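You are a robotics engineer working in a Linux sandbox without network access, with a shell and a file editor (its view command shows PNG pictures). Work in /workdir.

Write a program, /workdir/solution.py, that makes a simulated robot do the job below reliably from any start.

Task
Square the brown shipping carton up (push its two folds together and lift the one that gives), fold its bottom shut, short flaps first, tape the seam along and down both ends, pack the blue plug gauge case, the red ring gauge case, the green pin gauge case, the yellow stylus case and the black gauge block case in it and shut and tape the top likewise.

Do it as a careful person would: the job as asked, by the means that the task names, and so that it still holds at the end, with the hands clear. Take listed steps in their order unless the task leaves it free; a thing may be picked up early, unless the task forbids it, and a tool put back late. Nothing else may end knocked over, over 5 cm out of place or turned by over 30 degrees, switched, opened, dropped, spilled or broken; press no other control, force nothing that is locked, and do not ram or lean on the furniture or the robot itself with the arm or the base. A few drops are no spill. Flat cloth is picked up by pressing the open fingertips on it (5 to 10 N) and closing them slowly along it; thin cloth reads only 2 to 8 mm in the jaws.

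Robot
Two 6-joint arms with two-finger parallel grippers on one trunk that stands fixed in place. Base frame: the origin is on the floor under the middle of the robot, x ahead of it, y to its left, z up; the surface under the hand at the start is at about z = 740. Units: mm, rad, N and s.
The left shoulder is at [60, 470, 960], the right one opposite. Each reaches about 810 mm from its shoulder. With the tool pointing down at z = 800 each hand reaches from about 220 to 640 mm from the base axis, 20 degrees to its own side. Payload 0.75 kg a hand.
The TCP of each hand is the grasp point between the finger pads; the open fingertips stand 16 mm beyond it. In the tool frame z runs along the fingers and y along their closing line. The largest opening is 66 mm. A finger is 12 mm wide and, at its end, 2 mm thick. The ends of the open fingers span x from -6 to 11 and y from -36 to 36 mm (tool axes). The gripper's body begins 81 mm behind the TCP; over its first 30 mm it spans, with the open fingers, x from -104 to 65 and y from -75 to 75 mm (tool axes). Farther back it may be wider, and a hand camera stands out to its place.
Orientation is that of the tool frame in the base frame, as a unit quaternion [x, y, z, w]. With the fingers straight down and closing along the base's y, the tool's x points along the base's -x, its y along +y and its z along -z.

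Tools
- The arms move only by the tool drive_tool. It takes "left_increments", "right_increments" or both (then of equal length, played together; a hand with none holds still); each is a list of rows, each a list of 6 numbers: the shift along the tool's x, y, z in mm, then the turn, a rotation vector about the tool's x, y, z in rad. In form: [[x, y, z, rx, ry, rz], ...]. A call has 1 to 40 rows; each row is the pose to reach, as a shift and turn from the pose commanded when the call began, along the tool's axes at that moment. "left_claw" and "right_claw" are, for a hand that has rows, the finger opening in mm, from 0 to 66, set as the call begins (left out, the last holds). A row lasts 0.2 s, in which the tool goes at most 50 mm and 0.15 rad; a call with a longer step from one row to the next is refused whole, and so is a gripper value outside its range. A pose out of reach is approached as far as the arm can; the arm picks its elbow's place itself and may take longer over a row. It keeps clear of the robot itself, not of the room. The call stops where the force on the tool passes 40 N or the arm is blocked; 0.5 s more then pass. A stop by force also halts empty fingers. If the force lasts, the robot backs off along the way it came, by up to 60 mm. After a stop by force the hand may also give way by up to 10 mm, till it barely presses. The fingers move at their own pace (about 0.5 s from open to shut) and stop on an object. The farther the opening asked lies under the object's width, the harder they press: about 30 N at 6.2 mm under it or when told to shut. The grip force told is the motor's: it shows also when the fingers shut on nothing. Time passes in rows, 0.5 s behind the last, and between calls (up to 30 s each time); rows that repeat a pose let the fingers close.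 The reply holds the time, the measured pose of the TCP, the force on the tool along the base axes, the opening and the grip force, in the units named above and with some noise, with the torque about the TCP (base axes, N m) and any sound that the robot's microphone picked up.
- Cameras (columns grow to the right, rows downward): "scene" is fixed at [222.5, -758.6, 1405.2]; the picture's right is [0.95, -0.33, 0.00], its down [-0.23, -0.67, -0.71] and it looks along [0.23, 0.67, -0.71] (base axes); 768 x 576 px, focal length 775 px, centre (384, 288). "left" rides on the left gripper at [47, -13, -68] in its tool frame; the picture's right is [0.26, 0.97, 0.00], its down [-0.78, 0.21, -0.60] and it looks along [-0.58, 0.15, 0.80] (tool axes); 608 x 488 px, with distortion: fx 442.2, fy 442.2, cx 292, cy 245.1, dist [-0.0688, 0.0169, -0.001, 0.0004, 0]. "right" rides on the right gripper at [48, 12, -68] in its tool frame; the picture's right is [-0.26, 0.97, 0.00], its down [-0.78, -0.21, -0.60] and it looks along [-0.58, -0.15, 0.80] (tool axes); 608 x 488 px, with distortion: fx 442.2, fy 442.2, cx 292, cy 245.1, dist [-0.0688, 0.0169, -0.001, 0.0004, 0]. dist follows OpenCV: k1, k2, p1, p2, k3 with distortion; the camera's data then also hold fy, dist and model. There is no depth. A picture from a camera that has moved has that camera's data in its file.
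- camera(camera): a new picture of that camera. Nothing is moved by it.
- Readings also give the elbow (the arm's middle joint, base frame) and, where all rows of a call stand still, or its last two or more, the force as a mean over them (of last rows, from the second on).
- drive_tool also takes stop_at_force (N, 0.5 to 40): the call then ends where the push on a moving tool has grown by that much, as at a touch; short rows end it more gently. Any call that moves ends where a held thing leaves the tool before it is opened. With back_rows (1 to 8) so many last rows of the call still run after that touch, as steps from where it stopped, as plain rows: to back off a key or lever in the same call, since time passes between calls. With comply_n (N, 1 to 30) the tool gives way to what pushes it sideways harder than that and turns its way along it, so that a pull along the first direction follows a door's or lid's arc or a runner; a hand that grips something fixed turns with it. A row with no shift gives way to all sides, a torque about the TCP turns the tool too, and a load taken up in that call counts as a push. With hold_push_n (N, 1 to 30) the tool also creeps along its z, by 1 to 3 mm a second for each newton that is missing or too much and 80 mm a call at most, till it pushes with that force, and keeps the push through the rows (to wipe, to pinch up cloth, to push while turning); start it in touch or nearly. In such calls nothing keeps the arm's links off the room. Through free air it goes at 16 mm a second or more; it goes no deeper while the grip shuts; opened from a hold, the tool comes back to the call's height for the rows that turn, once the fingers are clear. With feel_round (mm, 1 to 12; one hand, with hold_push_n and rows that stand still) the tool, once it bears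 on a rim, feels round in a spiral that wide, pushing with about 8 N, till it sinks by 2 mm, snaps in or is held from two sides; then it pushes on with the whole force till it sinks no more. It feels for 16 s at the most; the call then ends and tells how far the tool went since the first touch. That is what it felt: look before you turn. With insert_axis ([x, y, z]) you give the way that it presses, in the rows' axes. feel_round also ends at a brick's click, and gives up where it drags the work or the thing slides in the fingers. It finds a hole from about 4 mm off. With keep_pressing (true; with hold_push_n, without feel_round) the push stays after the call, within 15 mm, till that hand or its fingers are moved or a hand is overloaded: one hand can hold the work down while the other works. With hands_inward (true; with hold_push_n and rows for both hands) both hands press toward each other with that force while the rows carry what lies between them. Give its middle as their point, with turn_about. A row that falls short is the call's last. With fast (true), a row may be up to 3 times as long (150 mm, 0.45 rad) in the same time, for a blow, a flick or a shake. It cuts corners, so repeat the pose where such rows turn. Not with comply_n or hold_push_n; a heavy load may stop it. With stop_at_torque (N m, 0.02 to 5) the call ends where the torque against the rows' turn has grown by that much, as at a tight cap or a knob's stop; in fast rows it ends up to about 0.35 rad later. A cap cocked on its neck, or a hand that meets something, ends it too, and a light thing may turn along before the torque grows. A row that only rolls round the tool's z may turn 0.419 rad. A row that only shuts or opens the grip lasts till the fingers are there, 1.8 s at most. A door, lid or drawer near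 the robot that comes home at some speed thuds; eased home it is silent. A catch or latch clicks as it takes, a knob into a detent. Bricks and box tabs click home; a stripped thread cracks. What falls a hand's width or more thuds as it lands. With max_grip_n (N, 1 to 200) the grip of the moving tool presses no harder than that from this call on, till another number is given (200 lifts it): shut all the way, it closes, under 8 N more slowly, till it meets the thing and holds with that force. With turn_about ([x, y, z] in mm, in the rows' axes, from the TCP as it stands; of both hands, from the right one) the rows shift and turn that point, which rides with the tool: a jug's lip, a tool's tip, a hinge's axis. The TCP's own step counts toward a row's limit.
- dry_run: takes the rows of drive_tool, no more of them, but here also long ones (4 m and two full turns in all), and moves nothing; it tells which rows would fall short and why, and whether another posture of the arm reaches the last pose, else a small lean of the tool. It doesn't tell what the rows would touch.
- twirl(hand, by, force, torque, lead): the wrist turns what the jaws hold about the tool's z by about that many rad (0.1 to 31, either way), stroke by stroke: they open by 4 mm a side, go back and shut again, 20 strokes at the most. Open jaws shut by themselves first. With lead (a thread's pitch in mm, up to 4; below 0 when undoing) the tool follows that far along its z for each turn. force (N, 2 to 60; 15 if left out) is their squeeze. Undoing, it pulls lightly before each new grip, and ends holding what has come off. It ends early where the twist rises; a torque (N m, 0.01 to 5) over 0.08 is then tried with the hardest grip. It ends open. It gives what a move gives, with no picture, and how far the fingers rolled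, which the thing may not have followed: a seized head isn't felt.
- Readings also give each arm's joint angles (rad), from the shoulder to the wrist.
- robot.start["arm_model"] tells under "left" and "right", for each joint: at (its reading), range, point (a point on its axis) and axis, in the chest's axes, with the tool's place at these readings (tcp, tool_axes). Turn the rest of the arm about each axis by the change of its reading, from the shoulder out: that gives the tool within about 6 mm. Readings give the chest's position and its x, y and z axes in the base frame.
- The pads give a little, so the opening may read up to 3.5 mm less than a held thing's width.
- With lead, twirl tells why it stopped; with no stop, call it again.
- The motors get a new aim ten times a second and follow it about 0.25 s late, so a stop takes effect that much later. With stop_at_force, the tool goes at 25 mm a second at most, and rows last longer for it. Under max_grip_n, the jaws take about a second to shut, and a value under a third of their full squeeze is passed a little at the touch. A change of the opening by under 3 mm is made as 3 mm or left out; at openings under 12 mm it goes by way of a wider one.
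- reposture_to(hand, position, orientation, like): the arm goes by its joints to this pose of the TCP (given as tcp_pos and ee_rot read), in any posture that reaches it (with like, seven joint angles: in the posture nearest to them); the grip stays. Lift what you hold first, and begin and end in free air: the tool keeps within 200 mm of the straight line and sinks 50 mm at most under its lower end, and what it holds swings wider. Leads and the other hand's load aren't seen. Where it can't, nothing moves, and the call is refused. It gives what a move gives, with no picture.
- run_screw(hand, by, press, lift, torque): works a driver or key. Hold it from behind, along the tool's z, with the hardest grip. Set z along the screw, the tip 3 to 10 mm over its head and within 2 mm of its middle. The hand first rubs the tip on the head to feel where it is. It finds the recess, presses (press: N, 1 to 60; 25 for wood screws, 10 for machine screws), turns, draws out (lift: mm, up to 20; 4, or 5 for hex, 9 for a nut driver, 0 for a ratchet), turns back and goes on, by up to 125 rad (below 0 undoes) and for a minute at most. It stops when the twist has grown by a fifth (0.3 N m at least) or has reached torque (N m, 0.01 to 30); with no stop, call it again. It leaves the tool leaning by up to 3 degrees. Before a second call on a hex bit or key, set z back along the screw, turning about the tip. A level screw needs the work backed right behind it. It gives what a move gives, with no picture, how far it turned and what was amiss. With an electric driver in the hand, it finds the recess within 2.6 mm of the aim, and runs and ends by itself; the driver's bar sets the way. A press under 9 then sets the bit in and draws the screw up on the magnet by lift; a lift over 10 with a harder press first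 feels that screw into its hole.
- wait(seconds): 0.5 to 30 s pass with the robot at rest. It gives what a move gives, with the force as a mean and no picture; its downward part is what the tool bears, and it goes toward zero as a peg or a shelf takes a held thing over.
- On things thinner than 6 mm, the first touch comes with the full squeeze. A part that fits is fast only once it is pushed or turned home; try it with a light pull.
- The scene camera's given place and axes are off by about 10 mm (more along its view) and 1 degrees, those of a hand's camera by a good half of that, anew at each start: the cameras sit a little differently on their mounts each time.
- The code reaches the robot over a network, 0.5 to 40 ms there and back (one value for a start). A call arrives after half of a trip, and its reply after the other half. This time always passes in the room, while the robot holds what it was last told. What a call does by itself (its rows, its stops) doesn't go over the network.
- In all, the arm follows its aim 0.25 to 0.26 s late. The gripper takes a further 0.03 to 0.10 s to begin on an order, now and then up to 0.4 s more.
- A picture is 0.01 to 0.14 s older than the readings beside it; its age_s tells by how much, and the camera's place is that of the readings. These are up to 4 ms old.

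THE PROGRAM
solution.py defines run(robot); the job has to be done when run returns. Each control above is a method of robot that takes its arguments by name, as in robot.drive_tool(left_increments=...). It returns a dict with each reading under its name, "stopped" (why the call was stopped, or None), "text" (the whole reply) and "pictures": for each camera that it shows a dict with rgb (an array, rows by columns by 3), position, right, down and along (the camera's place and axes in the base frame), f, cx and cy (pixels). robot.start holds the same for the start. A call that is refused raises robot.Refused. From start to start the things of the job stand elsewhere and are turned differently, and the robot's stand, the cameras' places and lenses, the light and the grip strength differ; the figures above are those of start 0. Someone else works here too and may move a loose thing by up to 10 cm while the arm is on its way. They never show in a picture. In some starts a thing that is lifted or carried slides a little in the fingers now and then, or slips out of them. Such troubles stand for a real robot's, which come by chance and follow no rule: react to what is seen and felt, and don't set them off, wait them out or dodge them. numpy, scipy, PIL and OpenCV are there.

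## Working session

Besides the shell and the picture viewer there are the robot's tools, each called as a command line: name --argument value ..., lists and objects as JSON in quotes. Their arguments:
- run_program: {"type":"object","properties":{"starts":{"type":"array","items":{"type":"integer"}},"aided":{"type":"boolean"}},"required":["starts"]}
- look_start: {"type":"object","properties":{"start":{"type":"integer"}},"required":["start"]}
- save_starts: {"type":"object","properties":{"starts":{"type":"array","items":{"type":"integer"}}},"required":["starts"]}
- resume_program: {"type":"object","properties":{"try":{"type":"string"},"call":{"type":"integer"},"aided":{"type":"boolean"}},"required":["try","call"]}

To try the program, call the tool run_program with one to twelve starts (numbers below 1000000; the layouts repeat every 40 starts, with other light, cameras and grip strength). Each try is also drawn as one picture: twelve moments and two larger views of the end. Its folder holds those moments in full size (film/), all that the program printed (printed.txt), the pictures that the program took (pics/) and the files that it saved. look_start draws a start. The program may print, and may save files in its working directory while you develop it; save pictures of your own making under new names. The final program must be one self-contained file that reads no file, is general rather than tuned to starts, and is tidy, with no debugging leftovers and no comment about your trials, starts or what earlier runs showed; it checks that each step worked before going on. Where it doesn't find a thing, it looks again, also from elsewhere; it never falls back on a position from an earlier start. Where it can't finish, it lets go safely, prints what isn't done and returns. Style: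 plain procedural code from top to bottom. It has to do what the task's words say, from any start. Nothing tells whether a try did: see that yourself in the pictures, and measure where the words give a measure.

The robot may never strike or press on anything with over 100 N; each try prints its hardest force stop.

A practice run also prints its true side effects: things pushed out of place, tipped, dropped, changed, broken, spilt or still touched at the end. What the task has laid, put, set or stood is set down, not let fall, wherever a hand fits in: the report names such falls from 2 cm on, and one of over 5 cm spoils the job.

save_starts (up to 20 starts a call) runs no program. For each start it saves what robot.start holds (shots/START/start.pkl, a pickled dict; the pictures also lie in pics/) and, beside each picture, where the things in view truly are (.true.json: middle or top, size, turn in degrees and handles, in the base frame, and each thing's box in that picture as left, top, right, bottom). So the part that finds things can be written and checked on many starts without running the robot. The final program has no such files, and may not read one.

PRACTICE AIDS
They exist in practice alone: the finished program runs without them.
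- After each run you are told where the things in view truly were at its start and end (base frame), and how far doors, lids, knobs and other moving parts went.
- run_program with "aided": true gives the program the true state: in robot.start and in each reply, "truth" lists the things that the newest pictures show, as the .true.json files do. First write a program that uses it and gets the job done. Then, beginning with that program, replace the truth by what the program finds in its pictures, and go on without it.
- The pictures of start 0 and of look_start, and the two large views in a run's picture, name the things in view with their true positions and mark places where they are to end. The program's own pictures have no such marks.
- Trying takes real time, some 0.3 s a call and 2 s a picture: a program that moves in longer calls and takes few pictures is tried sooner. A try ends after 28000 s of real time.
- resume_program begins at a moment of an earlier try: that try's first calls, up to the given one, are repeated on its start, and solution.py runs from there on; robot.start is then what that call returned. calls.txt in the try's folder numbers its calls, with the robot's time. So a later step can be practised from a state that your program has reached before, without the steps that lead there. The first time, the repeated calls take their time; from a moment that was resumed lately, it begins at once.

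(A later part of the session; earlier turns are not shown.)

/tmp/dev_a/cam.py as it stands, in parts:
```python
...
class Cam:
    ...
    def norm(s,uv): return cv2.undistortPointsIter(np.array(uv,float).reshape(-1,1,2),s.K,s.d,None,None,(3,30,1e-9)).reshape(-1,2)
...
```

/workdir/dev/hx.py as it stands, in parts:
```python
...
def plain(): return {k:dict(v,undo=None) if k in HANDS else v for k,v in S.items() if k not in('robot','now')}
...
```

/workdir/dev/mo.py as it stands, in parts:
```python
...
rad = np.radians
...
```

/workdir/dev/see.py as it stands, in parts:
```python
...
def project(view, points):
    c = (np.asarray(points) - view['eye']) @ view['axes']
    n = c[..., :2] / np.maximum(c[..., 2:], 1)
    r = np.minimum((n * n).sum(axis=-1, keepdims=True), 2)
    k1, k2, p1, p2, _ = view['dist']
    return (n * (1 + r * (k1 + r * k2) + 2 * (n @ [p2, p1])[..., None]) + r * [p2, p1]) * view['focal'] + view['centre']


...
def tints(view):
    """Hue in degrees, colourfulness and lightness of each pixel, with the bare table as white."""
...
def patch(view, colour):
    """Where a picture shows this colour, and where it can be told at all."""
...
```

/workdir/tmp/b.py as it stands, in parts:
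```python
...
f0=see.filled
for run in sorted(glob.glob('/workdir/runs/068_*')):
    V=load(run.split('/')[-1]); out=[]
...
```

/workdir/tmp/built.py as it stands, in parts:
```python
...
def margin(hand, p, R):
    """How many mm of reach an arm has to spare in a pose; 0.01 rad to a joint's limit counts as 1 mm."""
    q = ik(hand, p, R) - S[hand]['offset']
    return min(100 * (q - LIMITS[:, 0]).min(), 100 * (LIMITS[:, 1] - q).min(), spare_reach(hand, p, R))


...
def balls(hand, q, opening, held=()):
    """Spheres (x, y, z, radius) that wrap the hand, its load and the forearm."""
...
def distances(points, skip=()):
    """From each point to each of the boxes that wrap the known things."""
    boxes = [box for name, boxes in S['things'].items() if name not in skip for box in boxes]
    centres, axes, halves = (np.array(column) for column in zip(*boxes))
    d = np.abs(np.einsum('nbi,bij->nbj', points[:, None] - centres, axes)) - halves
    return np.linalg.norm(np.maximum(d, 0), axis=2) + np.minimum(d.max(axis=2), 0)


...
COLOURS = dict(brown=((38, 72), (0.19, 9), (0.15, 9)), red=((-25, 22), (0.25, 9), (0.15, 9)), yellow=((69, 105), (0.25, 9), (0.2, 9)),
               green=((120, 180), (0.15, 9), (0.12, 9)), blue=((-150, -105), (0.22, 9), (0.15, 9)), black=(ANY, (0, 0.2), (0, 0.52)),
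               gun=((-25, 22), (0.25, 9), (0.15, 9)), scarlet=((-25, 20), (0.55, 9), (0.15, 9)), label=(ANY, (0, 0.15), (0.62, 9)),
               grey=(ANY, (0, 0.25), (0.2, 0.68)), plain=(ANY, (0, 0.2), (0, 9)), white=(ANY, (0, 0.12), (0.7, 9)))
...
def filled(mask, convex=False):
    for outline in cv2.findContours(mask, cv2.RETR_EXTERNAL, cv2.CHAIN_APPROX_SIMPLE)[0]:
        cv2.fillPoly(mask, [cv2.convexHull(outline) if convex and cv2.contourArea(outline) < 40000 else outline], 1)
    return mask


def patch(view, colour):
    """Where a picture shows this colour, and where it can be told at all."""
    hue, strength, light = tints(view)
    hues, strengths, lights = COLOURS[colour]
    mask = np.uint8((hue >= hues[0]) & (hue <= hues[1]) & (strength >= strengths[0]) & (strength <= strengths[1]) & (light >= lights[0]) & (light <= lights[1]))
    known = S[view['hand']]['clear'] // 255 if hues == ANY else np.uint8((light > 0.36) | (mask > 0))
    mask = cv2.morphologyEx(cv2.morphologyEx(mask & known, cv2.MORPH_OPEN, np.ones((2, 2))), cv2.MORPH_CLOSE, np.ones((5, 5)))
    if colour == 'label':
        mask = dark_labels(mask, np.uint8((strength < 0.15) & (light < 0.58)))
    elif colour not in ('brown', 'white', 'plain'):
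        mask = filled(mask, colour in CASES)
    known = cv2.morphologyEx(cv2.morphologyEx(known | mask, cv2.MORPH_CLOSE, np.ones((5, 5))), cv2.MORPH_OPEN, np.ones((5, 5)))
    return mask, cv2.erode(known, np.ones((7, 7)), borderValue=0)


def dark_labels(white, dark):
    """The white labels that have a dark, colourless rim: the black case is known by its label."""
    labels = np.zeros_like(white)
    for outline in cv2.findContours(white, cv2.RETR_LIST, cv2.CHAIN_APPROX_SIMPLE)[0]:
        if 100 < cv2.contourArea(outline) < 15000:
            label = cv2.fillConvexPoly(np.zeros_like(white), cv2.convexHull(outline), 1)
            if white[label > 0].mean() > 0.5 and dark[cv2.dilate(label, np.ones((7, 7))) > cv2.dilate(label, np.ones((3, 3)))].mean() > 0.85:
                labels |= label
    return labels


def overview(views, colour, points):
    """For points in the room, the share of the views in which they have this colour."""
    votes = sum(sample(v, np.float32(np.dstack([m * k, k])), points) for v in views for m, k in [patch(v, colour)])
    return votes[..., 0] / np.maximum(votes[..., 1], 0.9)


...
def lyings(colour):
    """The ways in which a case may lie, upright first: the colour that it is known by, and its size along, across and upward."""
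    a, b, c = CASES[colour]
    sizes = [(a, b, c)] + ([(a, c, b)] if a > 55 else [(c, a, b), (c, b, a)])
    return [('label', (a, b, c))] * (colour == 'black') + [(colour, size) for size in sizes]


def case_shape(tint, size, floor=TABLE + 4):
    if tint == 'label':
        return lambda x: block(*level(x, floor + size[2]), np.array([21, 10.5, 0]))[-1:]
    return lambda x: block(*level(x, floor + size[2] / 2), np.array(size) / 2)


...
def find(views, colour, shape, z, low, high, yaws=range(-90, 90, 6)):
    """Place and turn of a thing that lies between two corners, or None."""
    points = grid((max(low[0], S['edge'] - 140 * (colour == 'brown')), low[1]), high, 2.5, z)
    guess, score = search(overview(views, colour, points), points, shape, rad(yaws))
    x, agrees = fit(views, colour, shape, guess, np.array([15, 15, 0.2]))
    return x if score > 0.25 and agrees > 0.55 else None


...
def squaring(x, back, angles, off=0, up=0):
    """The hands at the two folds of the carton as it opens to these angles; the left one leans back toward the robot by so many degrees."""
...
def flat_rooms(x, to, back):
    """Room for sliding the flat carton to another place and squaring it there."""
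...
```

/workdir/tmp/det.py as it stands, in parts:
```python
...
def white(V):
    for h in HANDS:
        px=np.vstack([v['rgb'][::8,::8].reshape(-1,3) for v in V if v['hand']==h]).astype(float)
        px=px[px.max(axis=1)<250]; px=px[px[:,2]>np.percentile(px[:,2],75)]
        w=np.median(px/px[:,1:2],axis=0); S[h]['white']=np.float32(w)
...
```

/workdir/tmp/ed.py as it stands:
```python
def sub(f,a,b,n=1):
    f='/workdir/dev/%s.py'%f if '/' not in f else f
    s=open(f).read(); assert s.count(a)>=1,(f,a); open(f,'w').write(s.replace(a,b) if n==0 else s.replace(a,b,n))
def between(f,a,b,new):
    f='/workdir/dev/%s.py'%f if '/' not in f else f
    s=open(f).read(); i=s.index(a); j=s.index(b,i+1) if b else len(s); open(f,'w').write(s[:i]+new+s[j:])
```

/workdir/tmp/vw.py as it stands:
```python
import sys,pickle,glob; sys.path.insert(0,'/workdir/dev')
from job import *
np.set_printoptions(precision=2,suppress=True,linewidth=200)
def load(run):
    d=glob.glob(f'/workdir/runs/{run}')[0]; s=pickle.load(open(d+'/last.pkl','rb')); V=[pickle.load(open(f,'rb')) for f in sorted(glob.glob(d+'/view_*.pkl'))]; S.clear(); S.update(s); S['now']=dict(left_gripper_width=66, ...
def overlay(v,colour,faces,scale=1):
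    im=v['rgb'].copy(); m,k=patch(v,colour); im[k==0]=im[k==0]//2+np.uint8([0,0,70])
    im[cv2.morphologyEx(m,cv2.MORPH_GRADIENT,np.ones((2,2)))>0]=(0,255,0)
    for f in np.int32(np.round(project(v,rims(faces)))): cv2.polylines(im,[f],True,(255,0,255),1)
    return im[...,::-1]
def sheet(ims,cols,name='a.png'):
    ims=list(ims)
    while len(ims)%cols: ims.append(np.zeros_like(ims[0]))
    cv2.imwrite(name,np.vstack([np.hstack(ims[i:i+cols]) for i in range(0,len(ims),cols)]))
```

```bash
cd /workdir; for s in 57 61; do echo == $s; grep -E 'strip|take_gun|hang_gun|measure|draw_back|\. [0-9]+ (gun|held|heard)|!!' runs/070_start$s/trace.txt | cut -c1-250 | head -48; done
```

```text
== 57
   . 47 gun [421 -501 0] [69 91]
   . 49 gun [387 -509 -3] [91 95] [388 -507 769] y-3
   . 59 gun [382 -551 -1] [87 98] [385 -551 769] y-2
   . 131 gun [382 -552 -1] [86 88] [385 -551 769] y-2
#134 grip_gun<take_gun r[281 -567 762] e[-2 1 -1] F[2 0 3] w54   | BBF=53 FBF=53 LBF=93 LW=88 RBF=97 M[391 -162 871] y-6 t0,90 
#135 grip_gun<take_gun r[281 -567 762] e[-2 1 -1] F[0 0 5] w22   | BBF=53 FBF=53 LBF=93 LW=88 RBF=97 M[391 -162 871] y-6 t0,90 
#136 take_gun<tape_up r[354 -568 1043] e[0 1 -10] F[1 1 -7] w22   | BBF=53 FBF=53 LBF=93 LW=88 RBF=97 M[391 -162 871] y-6 t0,90 roller[465 -603 832] sw-28 rock0 rel[432 117 -91]
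#137 take_gun<tape_up r[354 -568 1051] e[0 1 -2] F[0 0 -8] w22   | BBF=53 FBF=53 LBF=93 LW=88 RBF=97 M[391 -162 871] y-6 t0,90 roller[465 -603 839] sw-28 rock0 rel[432 117 -84]
#138 hang_gun<tape_up r[367 -435 908] e[-2 0 -2] F[4 -1 0] w22   | BBF=53 FBF=53 LBF=93 LW=88 RBF=97 M[391 -162 871] y-6 t0,90 roller[484 -440 937] sw31 rock1 rel[267 120 13]
#140 measure_gun<hang_gun r[371 -436 910] e[2 -1 0] F[-3 1 -8] w22   | BBF=53 FBF=53 LBF=93 LW=88 RBF=97 M[391 -162 871] y-6 t0,90 roller[358 -454 915] sw31 rock1 rel[294 -4 -8]
#142 measure_gun<hang_gun r[370 -435 909] e[1 0 -1] F[-4 1 -8] w22   | BBF=53 FBF=53 LBF=93 LW=88 RBF=97 M[391 -162 871] y-6 t-0,90 roller[388 -458 915] sw32 rock-0 rel[295 25 -9]
   . 143 held [32 247 -4 -1 -3] 0.88 [-37 355 130] roller[388 -458 915] sw32 rock-0 rel[295 25 -9]
#149 approach<strip l[397 -85 926] e[0 -1 5] F[3 -3 18] w66   | BBF=90 FBF=90 LBF=93 LW=88 RBF=97 M[393 -162 871] y-6 t0,90 roller[390 -458 915] sw32 rock0 rel[294 26 -8]
#150 strip<tape_up r[351 -352 986] e[-28 -169 12] F[4 -3 -1] w22   | BBF=90 FBF=90 LBF=93 LW=88 RBF=97 M[393 -162 871] y-6 t0,90 roller[360 -353 987] sw31 rock0 rel[193 -14 64]
#151 strip<tape_up r[380 -184 973] e[1 -2 0] F[-3 -3 -9] w22   | BBF=90 FBF=90 LBF=93 LW=88 RBF=97 M[393 -162 871] y-6 t0,90 roller[388 -188 974] sw31 rock1 rel[26 -3 51]
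#152 listen<strip r[374 -268 915] e[4 31 1] F[0 2 7] w23  rip, rip, rip | BBF=90 FBF=90 LBF=93 LW=88 RBF=97 M[393 -162 871] y-6 t0,90 roller[378 -253 933] sw33 rock-6 rel[91 -6 10]
#153 listen<strip r[370 -309 904] e[0 -10 -10] F[-3 3 -7] w22  rip | BBF=90 FBF=90 LBF=93 LW=88 RBF=97 M[393 -162 871] y-6 t0,90 roller[379 -327 892] sw31 rock5 rel[165 2 -31]
#154 listen<strip r[369 -273 904] e[-1 2 3] F[-2 -7 0] w23  rip, rip | BBF=90 FBF=90 LBF=93 LW=88 RBF=97 M[394 -157 871] y-6 t0,90 roller[377 -288 882] sw31 rock6 rel[133 -3 -42]
#155 listen<strip r[373 -267 888] e[3 -4 -1] F[-1 -8 -5] w23  snap | BBF=90 FBF=90 LBF=93 LW=88 RBF=97 M[394 -156 871] y-6 t0,90 roller[377 -293 875] sw32 rock6 rel[137 -3 -48]
#156 strip<tape_up r[353 -432 911] e[0 0 1] F[0 0 -1] w22   | BBF=90 FBF=90 LBF=93 LW=88 RBF=97 M[394 -156 871] y-6 t0,90 roller[361 -444 913] sw32 rock3 rel[289 -5 -11]
#157 strip<tape_up l[394 -85 970] e[-3 -1 -1] F[0 0 -4] w66   | BBF=90 FBF=90 LBF=93 LW=88 RBF=97 M[394 -156 871] y-6 t0,90 roller[362 -444 913] sw32 rock2 rel[289 -4 -11]
   . 157 heard rip, rip, riprip | rip, rip | snap
#158 hang_gun<tape_up r[360 -432 910] e[0 0 0] F[-4 0 -9] w22   | BBF=90 FBF=90 LBF=93 LW=88 RBF=97 M[394 -156 871] y-6 t0,90 roller[338 -443 915] sw32 rock2 rel[290 -28 -9]
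#160 measure_gun<hang_gun r[361 -433 910] e[1 -1 0] F[-3 1 -8] w22   | BBF=90 FBF=90 LBF=93 LW=88 RBF=97 M[394 -156 871] y-6 t0,90 roller[351 -454 914] sw31 rock2 rel[300 -14 -9]
#162 measure_gun<hang_gun r[361 -432 910] e[1 0 0] F[-5 0 -10] w22   | BBF=90 FBF=90 LBF=93 LW=88 RBF=97 M[394 -156 871] y-6 t0,90 roller[386 -452 914] sw31 rock2 rel[295 20 -9]
   . 163 held [32 248 -5 2 -1] 0.82 [110 340 130] roller[386 -452 914] sw31 rock2 rel[295 20 -9]
#169 approach<strip l[339 -81 929] e[1 0 6] F[0 1 23] w0   | BBF=90 FBF=90 LBF=93 LW=88 RBF=97 M[394 -156 871] y-6 t0,90 roller[386 -452 915] sw31 rock2 rel[295 20 -8]
#170 strip<tape_up r[330 -373 963] e[-66 -397 75] F[1 0 0] w0 stopped in row 28 (right hand): the held thing left the tool; the comm thud | BBF=90 FBF=90 LBF=93 LW=88 RBF=97 M[395 -156 871] y-5 t0,90 gun unseen
  !!  Trouble('stopped in row 28 (right hand): the held thing left the tool; the commanded pose is now the measured one') ['tape_up:426', 'strip:401', 'move:223', 'play:194']
#173 draw_back<recover r[351 -434 1201] e[0 0 0] F[0 0 0] w12   | BBF=90 FBF=90 LBF=93 LW=88 RBF=97 M[395 -156 871] y-5 t0,90 
#174 draw_back<recover r[337 -466 1316] e[1 -1 -1] F[-3 2 -7] w12   | BBF=90 FBF=90 LBF=93 LW=88 RBF=97 M[395 -156 871] y-5 t0,90 
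#176 draw_back<recover l[340 -81 932] e[1 0 2] F[0 0 0] w12   | BBF=90 FBF=90 LBF=93 LW=88 RBF=97 M[393 -156 871] y-5 t0,90 
#177 draw_back<recover l[309 -50 1105] e[-3 -2 -1] F[0 0 -2] w12   | BBF=90 FBF=90 LBF=93 LW=88 RBF=97 M[393 -156 871] y-5 t0,90 
   . 185 gun None [3 9] [239 -278 812] y-26
   . 187 gun None [13 11] [239 -278 812] y-26
   . 189 gun None [12 12] [239 -278 812] y-26
  !!  Trouble('the tape gun is not to be seen') ['tape_up:422', 'take_gun:368', 'grip_gun:138', 'locate_gun:94']
#191 draw_back<recover r[398 -274 1052] e[0 0 0] F[-1 0 -1] w66   | BBF=90 FBF=90 LBF=93 LW=88 RBF=97 M[394 -156 871] y-5 t0,90 
#192 draw_back<recover r[400 -273 1155] e[1 0 -2] F[-6 -3 -6] w66   | BBF=90 FBF=90 LBF=93 LW=88 RBF=97 M[394 -156 871] y-5 t0,90 
#194 draw_back<recover l[369 79 1089] e[0 0 0] F[1 -1 0] w66   | BBF=90 FBF=90 LBF=93 LW=88 RBF=97 M[394 -156 871] y-5 t0,90 
#195 draw_back<recover l[372 128 1248] e[1 1 -1] F[-3 1 -3] w66   | BBF=90 FBF=90 LBF=93 LW=88 RBF=97 M[394 -156 871] y-5 t0,90 
   . 203 gun None [0 0] [239 -278 812] y-26 old
   . 205 gun None [0 0] [239 -277 812] y-26
   . 207 gun None [2 2] [239 -277 812] y-26 old
  !!  Trouble('the tape gun is not to be seen') ['tape_up:422', 'take_gun:368', 'grip_gun:138', 'locate_gun:94']
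#209 draw_back<recover r[485 -666 1056] e[0 0 0] F[2 -3 2] w66   | BBF=90 FBF=90 LBF=93 LW=88 RBF=97 M[394 -156 871] y-5 t0,90 
#210 draw_back<recover r[485 -667 1134] e[0 0 -2] F[-7 6 -5] w66   | BBF=90 FBF=90 LBF=93 LW=88 RBF=97 M[393 -156 871] y-5 t0,90 
#212 draw_back<recover l[371 82 1087] e[0 0 0] F[1 -1 0] w66   | BBF=90 FBF=90 LBF=93 LW=88 RBF=97 M[393 -156 871] y-5 t0,90 
== 61
   . 47 gun [492 -594 0] [70 98]
   . 49 gun [456 -604 1] [84 89] [462 -597 769] y1
   . 58 gun [457 -645 2] [80 90] [463 -640 769] y2
   . 127 gun [456 -648 1] [85 87] [463 -640 769] y2
#130 grip_gun<take_gun r[359 -667 762] e[-1 0 -1] F[0 -2 2] w54   | BBF=53 FBF=53 LBF=92 LW=88 RBF=96 M[382 -174 871] y-3 t0,90 
#131 grip_gun<take_gun r[359 -667 762] e[-2 0 -1] F[2 -1 6] w22   | BBF=53 FBF=53 LBF=92 LW=88 RBF=96 M[382 -174 871] y-3 t0,90 
#132 take_gun<tape_up r[433 -665 1040] e[0 0 -13] F[0 1 -8] w22   | BBF=53 FBF=53 LBF=92 LW=88 RBF=96 M[382 -174 871] y-3 t0,90 roller[512 -693 812] sw-8 rock1 rel[511 158 -112]
#133 take_gun<tape_up r[432 -665 1048] e[0 0 -5] F[0 0 -7] w22   | BBF=53 FBF=53 LBF=92 LW=88 RBF=96 M[382 -174 871] y-3 t0,90 roller[512 -693 820] sw-8 rock1 rel[511 157 -104]
#134 hang_gun<tape_up r[374 -449 910] e[0 0 0] F[5 0 0] w22   | BBF=53 FBF=53 LBF=92 LW=88 RBF=96 M[382 -174 871] y-3 t0,90 roller[458 -448 923] sw40 rock0 rel[269 90 -1]
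#136 measure_gun<hang_gun r[374 -450 908] e[0 -1 -2] F[-6 1 -8] w22   | BBF=53 FBF=53 LBF=92 LW=88 RBF=96 M[382 -174 871] y-3 t0,90 roller[333 -487 917] sw40 rock1 rel[316 -33 -7]
#138 measure_gun<hang_gun r[373 -448 909] e[0 1 -1] F[-6 1 -9] w22   | BBF=53 FBF=53 LBF=92 LW=88 RBF=96 M[382 -174 871] y-3 t0,90 roller[408 -496 918] sw40 rock1 rel[320 43 -6]
   . 139 held [40 250 -3 -1 -2] 0.88 [-34 320 201] roller[408 -496 918] sw40 rock1 rel[320 43 -6]
#140 hang_gun<tape_up r[378 -450 913] e[4 -1 3] F[-5 0 -10] w22   | BBF=53 FBF=53 LBF=92 LW=88 RBF=96 M[382 -174 871] y-3 t0,90 roller[291 -452 929] sw28 rock1 rel[282 -76 6]
#141 hang_gun<tape_up r[377 -450 913] e[3 -1 3] F[-5 -1 -9] w22   | BBF=53 FBF=53 LBF=92 LW=88 RBF=96 M[382 -174 871] y-3 t0,90 roller[291 -452 930] sw27 rock1 rel[282 -77 6]
#143 measure_gun<hang_gun r[373 -449 909] e[0 0 -1] F[5 -1 0] w22   | BBF=53 FBF=53 LBF=92 LW=88 RBF=96 M[382 -174 871] y-3 t0,90 roller[376 -452 911] sw27 rock1 rel[278 8 -13]
#145 measure_gun<hang_gun r[373 -449 908] e[-1 0 -2] F[-4 0 -8] w22   | BBF=53 FBF=53 LBF=92 LW=88 RBF=96 M[382 -174 871] y-3 t0,90 roller[382 -445 909] sw27 rock0 rel[271 14 -14]
   . 146 held [27 249 -1 0 0] 0.95 [-34 320 201] roller[382 -445 909] sw27 rock0 rel[271 14 -14]
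#152 approach<strip l[390 -97 927] e[4 1 6] F[3 1 22] w65   | BBF=90 FBF=90 LBF=92 LW=88 RBF=96 M[385 -174 871] y-3 t0,90 roller[384 -445 911] sw27 rock1 rel[270 14 -13]
#153 strip<tape_up r[369 -363 989] e[-12 -166 16] F[4 -2 0] w22   | BBF=90 FBF=90 LBF=92 LW=89 RBF=96 M[385 -175 871] y-3 t0,90 roller[373 -364 988] sw27 rock1 rel[190 -1 65]
#154 strip<tape_up r[381 -198 972] e[0 -1 -1] F[-5 -3 -9] w22   | BBF=90 FBF=90 LBF=92 LW=89 RBF=96 M[385 -175 871] y-3 t0,90 roller[380 -202 972] sw28 rock1 rel[27 -3 48]
#155 listen<strip r[379 -285 914] e[1 30 0] F[2 1 7] w23  rip, rip, rip | BBF=90 FBF=90 LBF=96 LW=89 RBF=96 M[385 -175 871] y-3 t0,90 roller[377 -262 933] sw29 rock-6 rel[88 -3 10]
#156 listen<strip r[376 -326 903] e[-2 -11 -11] F[-3 3 -6] w23  rip | BBF=90 FBF=90 LBF=96 LW=89 RBF=96 M[385 -174 871] y-3 t0,90 roller[385 -348 884] sw26 rock7 rel[173 9 -40]
#157 listen<strip r[379 -293 902] e[2 -3 1] F[-1 -11 2] w24  rip | BBF=90 FBF=90 LBF=96 LW=89 RBF=96 M[386 -174 871] y-3 t0,90 roller[386 -307 874] sw27 rock7 rel[133 6 -50]
#158 listen<strip r[380 -281 888] e[3 -3 -1] F[-1 -7 -5] w25  snap | BBF=90 FBF=90 LBF=96 LW=89 RBF=96 M[386 -174 871] y-3 t0,90 roller[386 -312 869] sw26 rock9 rel[138 7 -55]
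#159 strip<tape_up r[372 -446 910] e[1 2 0] F[4 1 1] w23   | BBF=90 FBF=90 LBF=96 LW=89 RBF=96 M[386 -174 871] y-3 t0,90 roller[379 -471 913] sw27 rock6 rel[297 8 -11]
#160 strip<tape_up l[387 -98 968] e[1 1 -3] F[0 -1 -2] w66   | BBF=90 FBF=90 LBF=96 LW=89 RBF=96 M[385 -174 871] y-3 t0,90 roller[379 -471 912] sw27 rock6 rel[297 8 -11]
   . 160 heard rip, rip, riprip | rip | snap
#161 hang_gun<tape_up r[373 -448 909] e[1 0 -1] F[-4 -1 -10] w23   | BBF=90 FBF=90 LBF=96 LW=89 RBF=96 M[385 -174 871] y-3 t0,90 roller[377 -472 912] sw26 rock7 rel[298 6 -12]
#163 measure_gun<hang_gun r[372 -448 909] e[0 -1 -1] F[-3 1 -8] w23   | BBF=90 FBF=90 LBF=96 LW=89 RBF=96 M[385 -174 871] y-3 t-0,90 roller[392 -465 911] sw26 rock6 rel[290 21 -13]
#165 measure_gun<hang_gun r[371 -448 909] e[-1 0 -1] F[-6 1 -10] w23   | BBF=90 FBF=90 LBF=96 LW=89 RBF=96 M[385 -174 871] y-3 t0,90 roller[401 -431 911] sw26 rock6 rel[256 28 -12]
   . 166 held [26 251 -1 5 -2] 0.94 [-34 320 201] roller[401 -431 911] sw26 rock6 rel[256 28 -12]
#172 approach<strip l[330 -101 930] e[1 1 7] F[-1 0 21] w0   | BBF=90 FBF=90 LBF=96 LW=89 RBF=96 M[386 -174 871] y-3 t0,90 roller[401 -432 912] sw26 rock6 rel[257 28 -12]
#173 strip<tape_up r[361 -360 991] e[-30 -364 102] F[3 -2 1] w23   | BBF=90 FBF=90 LBF=96 LW=89 RBF=96 M[386 -174 871] y-3 t0,90 roller[363 -382 982] sw28 rock6 rel[209 -12 59]
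#174 strip<tape_up r[388 5 886] e[-2 0 -3] F[-5 -8 -10] w23   | BBF=90 FBF=90 LBF=96 LW=89 RBF=96 M[386 -174 871] y-3 t0,90 roller[385 -17 883] sw27 rock6 rel[-156 -8 -40]
#175 listen<strip r[379 -141 925] e[11 172 11] F[3 5 8] w23  rip, rip, rip | BBF=90 FBF=90 LBF=96 LW=89 RBF=96 M[386 -174 871] y-3 t0,90 roller[383 -115 934] sw27 rock-5 rel[-59 -6 11]
#176 listen<strip r[371 -283 915] e[3 30 0] F[1 1 5] w23  rip, rip, rip, rip, rip, rip | BBF=90 FBF=90 LBF=96 LW=89 RBF=96 M[386 -174 871] y-3 t0,90 roller[376 -259 933] sw27 rock-6 rel[86 -5 10]
#177 listen<strip r[369 -314 914] e[2 -1 0] F[-3 4 -1] w23  rip | BBF=90 FBF=90 LBF=96 LW=89 RBF=96 M[386 -174 871] y-3 t0,90 roller[377 -291 933] sw26 rock-6 rel[117 -3 9]
#178 listen<strip r[368 -330 906] e[-2 -43 5] F[0 1 0] w0 stopped in row 8 (right hand): the held thing left the tool; the comma snap, thud | BBF=90 FBF=90 LBF=96 LW=89 RBF=96 M[386 -174 871] y-3 t0,90 gun unseen
  !!  Trouble('stopped in row 8 (right hand): the held thing left the tool; the commanded pose is now the measured one') ['tape_up:426', 'strip:402', 'listen:390', 'move:223', 'play:194']
#181 draw_back<recover r[359 -507 1081] e[0 1 1] F[-1 1 0] w12   | BBF=90 FBF=90 LBF=96 LW=89 RBF=96 M[386 -174 871] y-3 t0,90 
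#182 draw_back<recover r[334 -544 1256] e[0 -1 -1] F[-2 4 -5] w12   | BBF=90 FBF=90 LBF=95 LW=89 RBF=96 M[386 -173 871] y-3 t0,90 
#184 draw_back<recover l[331 -102 933] e[1 0 3] F[0 -2 1] w12   | BBF=90 FBF=90 LBF=95 LW=89 RBF=96 M[385 -173 871] y-3 t0,90 
#185 draw_back<recover l[300 -69 1105] e[-1 0 -2] F[0 -1 -4] w12   | BBF=90 FBF=90 LBF=95 LW=89 RBF=96 M[385 -173 871] y-3 t0,90 
   . 193 gun None [57 11] [224 -326 769] y-84
   . 195 gun [223 -334 -86] [62 74] [224 -326 769] y-84 old
  !!  Trouble('right hand out of reach, approached as far as the arm can') ['tape_up:422', 'take_gun:368', 'grip_gun:140', 'travel:332', 'move:223', 'play:194']
#199 draw_back<recover r[203 -223 841] e[0 0 0] F[0 -1 1] w66   | BBF=90 FBF=90 LBF=95 LW=89 RBF=96 M[385 -174 871] y-3 t0,90 
#200 draw_back<recover r[203 -229 1039] e[0 -1 -2] F[0 0 -3] w66   | BBF=90 FBF=90 LBF=95 LW=89 RBF=96 M[385 -174 871] y-3 t-0,90 
```

View /workdir/runs/070_start57/film.png

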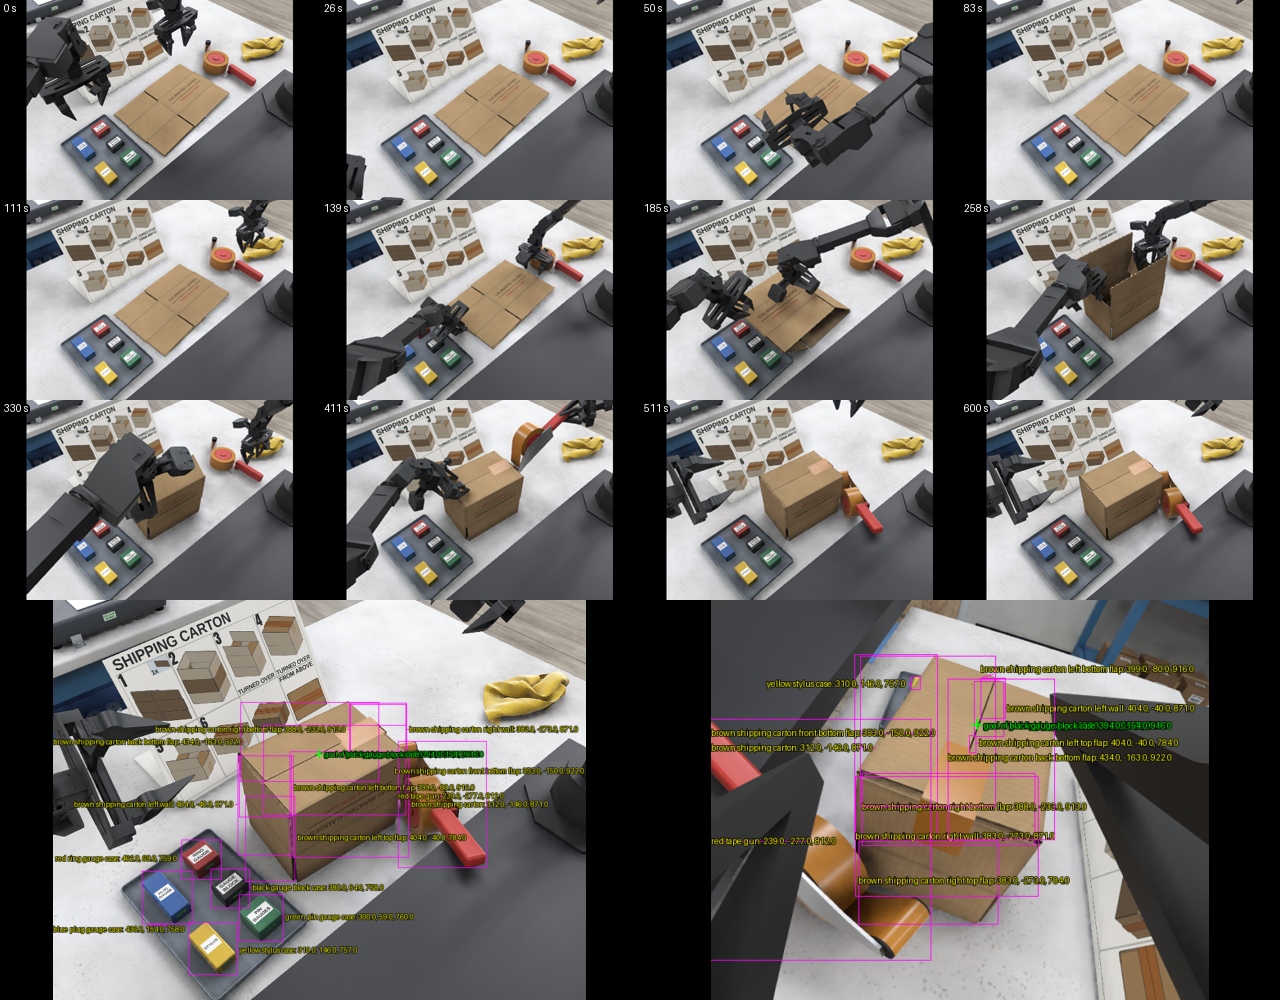

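```bash
cd /workdir/tmp; cat > a.py <<'E'
from vw import *
ims=[]
for run,ns,x in (('070_start118',(358,360,362),[348,19,rad(30)]),('070_start54',(342,344,346,354,356),[350,-45,0])):
    V=load(run)
    for v in V:
        if v['n'] in ns: ims.append(cv2.resize(overlay(v,'label',case_shape('label',CASES['black'],TABLE)(np.array(x))),None,fx=.66,fy=.66))
sheet(ims,4)
V=load('070_start307'); x=S['carton']; print(x,S['edge'],S['things']['leaflet'][0][0],S['gun place'])
res=[]
for dx in range(0,61,10):
    for turn in (12,18,24,30):
        best=max(((min(r:=list(flat_rooms(x,x+np.r_[dx,dy,rad(turn),np.zeros(5)],back))),dy,back,int(np.argmin(r))) for dy in range(-80,61,20) for back in (0,8,16)))
        print(dx,turn,np.round(best,1),end=' | ')
    print()
E
python3 a.py
```

```text
[286.62 -82.72  -0.4    0.01   0.07  -0.03  -0.04   0.  ] 197.25 [ 584.91 -170.    872.  ] [ 430.02 -372.25   -0.12]
0 12 [-61.9  40.   16.    0. ] | 0 18 [-43.5  20.   16.    0. ] | 0 24 [-31.3  20.   16.    0. ] | 0 30 [-50.7  40.   16.    0. ] | 
10 12 [-51.9  20.   16.    0. ] | 10 18 [-33.5   0.   16.    0. ] | 10 24 [-21.3   0.   16.    0. ] | 10 30 [-40.7  40.   16.    0. ] | 
20 12 [-41.9   0.   16.    0. ] | 20 18 [-23.5   0.   16.    0. ] | 20 24 [-11.3 -20.    8.    0. ] | 20 30 [-30.7  20.   16.    0. ] | 
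30 12 [-31.9   0.   16.    0. ] | 30 18 [-13.5 -20.   16.    0. ] | 30 24 [ -1.3 -20.    8.    0. ] | 30 30 [-20.7   0.   16.    0. ] | 
40 12 [-21.9 -20.   16.    0. ] | 40 18 [-12.4 -20.   16.   13. ] | 40 24 [ -5.6 -20.    8.   13. ] | 40 30 [-10.7 -20.    8.    0. ] | 
50 12 [-23.5 -20.   16.   13. ] | 50 18 [-17. -20.  16.  13.] | 50 24 [ -9.3 -20.    8.   13. ] | 50 30 [-12.1 -20.    8.   21. ] | 
60 12 [-28.5 -20.   16.   13. ] | 60 18 [-21.8 -20.   16.   13. ] | 60 24 [-13.8 -20.   16.   13. ] | 60 30 [-12.9 -20.    8.   21. ] | 
```

View /workdir/tmp/a.png

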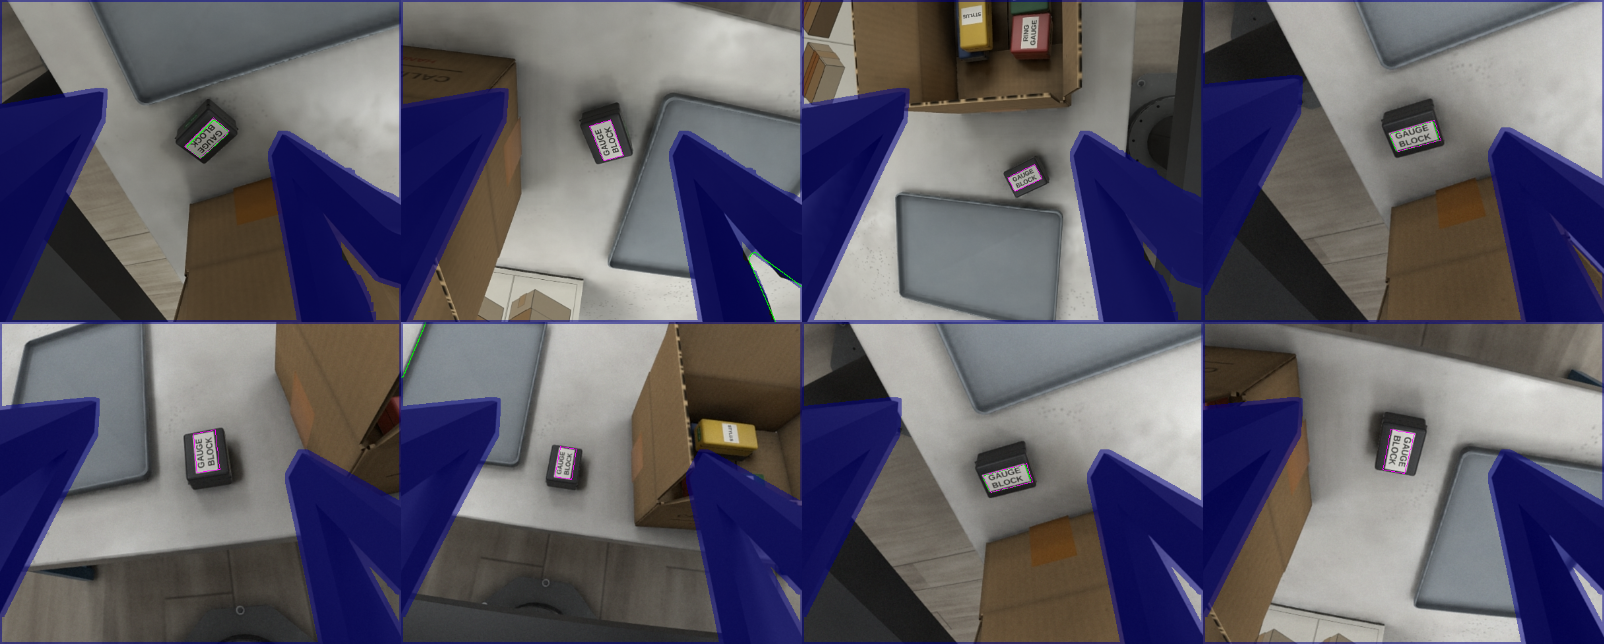

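```bash
cd /workdir/tmp; cat > a.py <<'E'
from vw import *
import see
ims=[]
def dl(white,dark):
    for o in cv2.findContours(white, cv2.RETR_LIST, cv2.CHAIN_APPROX_SIMPLE)[0]:
        if 100<cv2.contourArea(o)<15000:
            label=cv2.fillConvexPoly(np.zeros_like(white), cv2.convexHull(o), 1)
            if np.linalg.norm(o.mean(axis=(0,1))-PX)<25: print('   ',cv2.contourArea(o),white[label>0].mean().round(2),dark[cv2.dilate(label, np.ones((7, 7))) > cv2.dilate(label, np.ones((3, 3)))].mean().round(2))
    return white
for run,ns,x in (('070_start118',(358,360,362),[348,19,rad(30)]),('070_start54',(342,344,346,354,356),[350,-45,0])):
    V=load(run)
    for v in V:
        if v['n'] in ns:
            PX=project(v,np.r_[x[:2],768]); print(v['n']); f=see.dark_labels; see.dark_labels=dl; m,_=patch(v,'label'); see.dark_labels=f
            h,s,l=tints(v); a,b=np.int32(PX); c=lambda im:cv2.resize(im[b-60:b+60,a-60:a+60],None,fx=1.66,fy=1.66,interpolation=0)
            g=lambda im:cv2.cvtColor(np.uint8(np.clip(im,0,1)*255),cv2.COLOR_GRAY2BGR)
            ims.append(np.vstack([c(g(l)),c(g(m)),c(g(patch(v,'black')[0]))])); print('   ',np.percentile(l[b-8:b+8,a-8:a+8],[10,50,90]))
sheet(ims,8)
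E
python3 a.py
```

```text
358
    1146.0 0.7 0.99
    [0.39 0.62 0.72]
360
    [0.51 0.72 0.9 ]
362
    [0.54 0.7  0.87]
342
    1847.5 0.93 1.0
    [0.5  0.7  0.88]
344
    [0.6  0.8  0.98]
346
    3487.5 0.32 0.0
    [0.66 0.79 1.  ]
354
    1657.5 0.93 1.0
    [0.49 0.68 0.86]
356
    7102.0 0.3 0.0
    [0.6  0.86 1.01]
```

View /workdir/tmp/a.png

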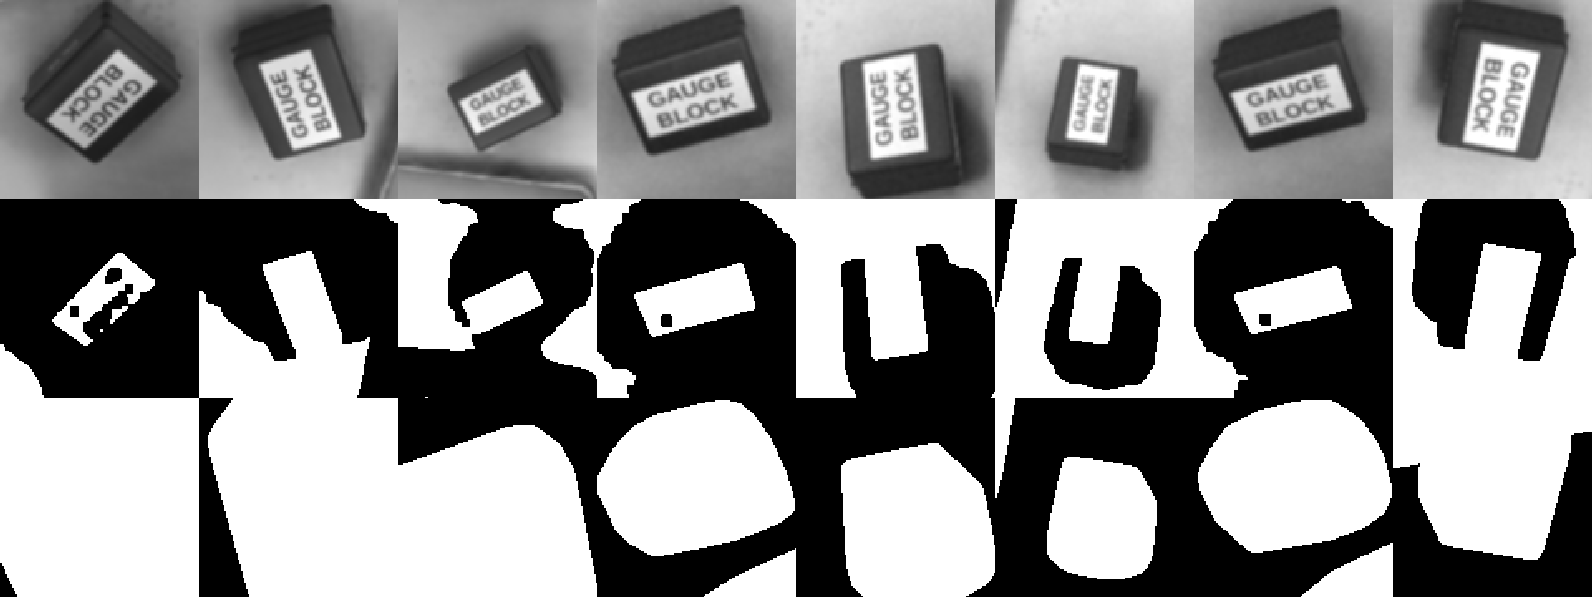

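```bash
cd /workdir/tmp; cat > e4.py <<'E'
from ed import *
between('see',"    mask = cv2.morphologyEx(cv2.morphologyEx(mask & known","    known = cv2.morphologyEx(cv2.morphologyEx(known | mask",'''    if colour == 'label':
        mask = dark_labels(light, mask & known)
    mask = cv2.morphologyEx(cv2.morphologyEx(mask & known, cv2.MORPH_OPEN, np.ones((2, 2))), cv2.MORPH_CLOSE, np.ones((5, 5)))
    if colour not in ('brown', 'white', 'plain'):
        mask = filled(mask, colour in CASES)
''')
between('see',"def dark_labels","def overview",'''def dark_labels(light, plain):
    """The white labels that have a dark, colourless rim: the black case is known by its label."""
    labels = np.zeros_like(plain)
    for least in (0.55, 0.65, 0.75, 0.85):
        white = plain & (light > least)
        for outline in cv2.findContours(white, cv2.RETR_LIST, cv2.CHAIN_APPROX_SIMPLE)[0]:
            if 100 < cv2.contourArea(outline) < 15000:
                label = cv2.fillConvexPoly(np.zeros_like(white), cv2.convexHull(outline), 1)
                rim = cv2.dilate(label, np.ones((7, 7))) > cv2.dilate(label, np.ones((3, 3)))
                if white[label > 0].mean() > 0.45 and np.mean(plain[rim] * (light[rim] < 0.6 * np.percentile(light[label > 0], 90))) > 0.85:
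                    labels |= label
    return labels


''')
sub('see',"label=(ANY, (0, 0.15), (0.62, 9))","label=(ANY, (0, 0.17), (0, 9))")
sub('see',"black=(ANY, (0, 0.2), (0, 0.52))","black=(ANY, (0, 0.2), (0, 0.42))")
E
python3 e4.py; cat > a.py <<'E'
from vw import *
import time
for run in sorted(glob.glob('/workdir/runs/070_*')+glob.glob('/workdir/runs/068_*')):
    V=load(run.split('/')[-1]); out=[]; t0=time.time()
    sv=[aim(v) for v in V[:20]]; l=lyings('black')[0]
    x=find(sv,'label',case_shape(*l),TABLE+32,S['tray']-260,S['tray']+260); t=[t for v in sv for t in v['truth'] if 'black' in t['name']][0]
    out.append(f"survey {x[:2]-t['centre'][:2]} {np.round(S['dbg'],2)} {time.time()-t0:.0f}s")
    for v in V[20:]:
        t=[t for t in v['truth'] if 'black' in t['name']]
        if t and 'case' in v['where']:
            t=t[0]; x=np.r_[t['centre'][:2],rad(t['yaw'])]; px=project(v,np.array(t['centre'])+14*Z)
            if (px>30).all() and (px<[570,450]).all() and S[v['hand']]['clear'][int(px[1]),int(px[0])]:
                y,q=fit([v],'label',case_shape(*l,t['centre'][2]-14),x,np.array([15,15,.25]),slack=5)
                n=cv2.connectedComponents(patch(v,'label')[0])[0]-1
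                out.append(f"{v['n']}:{q:.1f}/{n}")
    print(run[-12:],' '.join(out))
V=load('070_start307'); x=S['carton']
to=x+np.r_[40,-20,rad(24),np.zeros(5)]
for h in HANDS:
  for pose in (squaring(to,8,[2,20],10)[h]+squaring(to,8,[45,70,90,110,138])[h])[:7 if h=='right' else 2]:
    B=balls(h,ik(h,*pose[:2]),66); print(h,round(margin(h,*pose[:2])),{k:round((distances(B[:,:3],[j for j in S['things'] if j!=k])-B[:,3:]).min()) for k in ('gun','leaflet','stand','tray','green','black')})
E
python3 a.py
```

```text
068_start118 survey [0.07 0.04] [0.83 0.86] 1s 292:1.0/1 294:0.0/0 305:1.0/1 331:1.0/1 343:0.0/1 373:1.0/1 376:1.0/1 377:1.0/1 380:1.0/1 381:1.0/1 395:1.0/1 398:1.0/1 399:1.0/1 402:1.0/1 403:1.0/1 417:1.0/1 420:1.0/1 421:1.0/1 424:1.0/1 425:1.0/1
068_start202 survey [2.87 0.51] [0.67 0.7 ] 1s 267:1.0/1 368:1.0/1 380:1.0/1
068_start247 survey [-6.47  6.43] [0.87 0.89] 1s 342:1.0/1 343:0.0/0 346:1.0/2 347:0.0/0 350:1.0/1 351:0.0/0 366:1.0/1 367:0.0/0 370:1.0/2 371:0.0/0 374:1.0/1 375:0.0/0
068_start307 survey [1.54 1.32] [0.92 0.99] 1s
068_start333 survey [10.38  2.18] [0.91 0.93] 1s 362:1.0/1
068_start385 survey [-2.23  0.89] [0.96 0.98] 1s 276:1.0/1 315:1.0/1 330:1.0/1 331:1.0/1 347:1.0/1 363:1.0/1
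068_start400 survey [-5.09 -4.76] [0.91 0.96] 1s
068_start483 survey [ 2.56 -2.04] [0.9 1. ] 1s 294:1.0/1 374:1.0/1 388:1.0/1 399:1.0/1
070_start118 survey [ 0.3  -0.14] [0.82 0.86] 1s 257:1.0/1 271:1.0/1 273:0.0/0 275:1.0/1 278:0.0/0 291:0.0/1 327:1.0/1 341:1.0/1 356:1.0/1 358:1.0/1 360:1.0/1 362:1.0/1 366:1.0/1
070_start247 survey [-5.87  7.03] [0.86 0.88] 1s 332:1.0/1 343:1.0/1
070_start307 survey [2.42 0.77] [0.93 1.  ] 1s
070_start400 survey [-5.02 -4.65] [0.9  0.95] 1s 264:1.0/1 314:1.0/1
/070_start54 survey [-2.95  0.75] [0.93 0.97] 1s 257:1.0/1 321:1.0/1 340:1.0/1 342:1.0/1 344:1.0/1 346:1.0/2 352:1.0/1 354:1.0/1 356:1.0/1 358:0.0/0 361:1.0/1
/070_start57 survey [-4.46 -0.81] [0.92 0.92] 1s
/070_start60 survey [-3.57 -1.3 ] [0.88 0.94] 1s 256:1.0/1 282:1.0/1 310:1.0/1
/070_start61 survey [-0.   -2.67] [0.89 0.96] 1s
left 1 {'gun': 403, 'leaflet': 116, 'stand': 28, 'tray': -11, 'green': 21, 'black': 0}
left 1 {'gun': 403, 'leaflet': 116, 'stand': 28, 'tray': -11, 'green': 21, 'black': 0}
right 33 {'gun': 2, 'leaflet': 98, 'stand': 56, 'tray': 378, 'green': 408, 'black': 405}
right 50 {'gun': 26, 'leaflet': 120, 'stand': 72, 'tray': 387, 'green': 412, 'black': 410}
right 90 {'gun': 92, 'leaflet': 155, 'stand': 91, 'tray': 346, 'green': 365, 'black': 363}
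right 68 {'gun': 161, 'leaflet': 180, 'stand': 110, 'tray': 295, 'green': 308, 'black': 306}
right 46 {'gun': 209, 'leaflet': 188, 'stand': 115, 'tray': 254, 'green': 261, 'black': 260}
right 33 {'gun': 252, 'leaflet': 183, 'stand': 109, 'tray': 216, 'green': 217, 'black': 216}
right -6 {'gun': 229, 'leaflet': 158, 'stand': 83, 'tray': 150, 'green': 146, 'black': 144}
```

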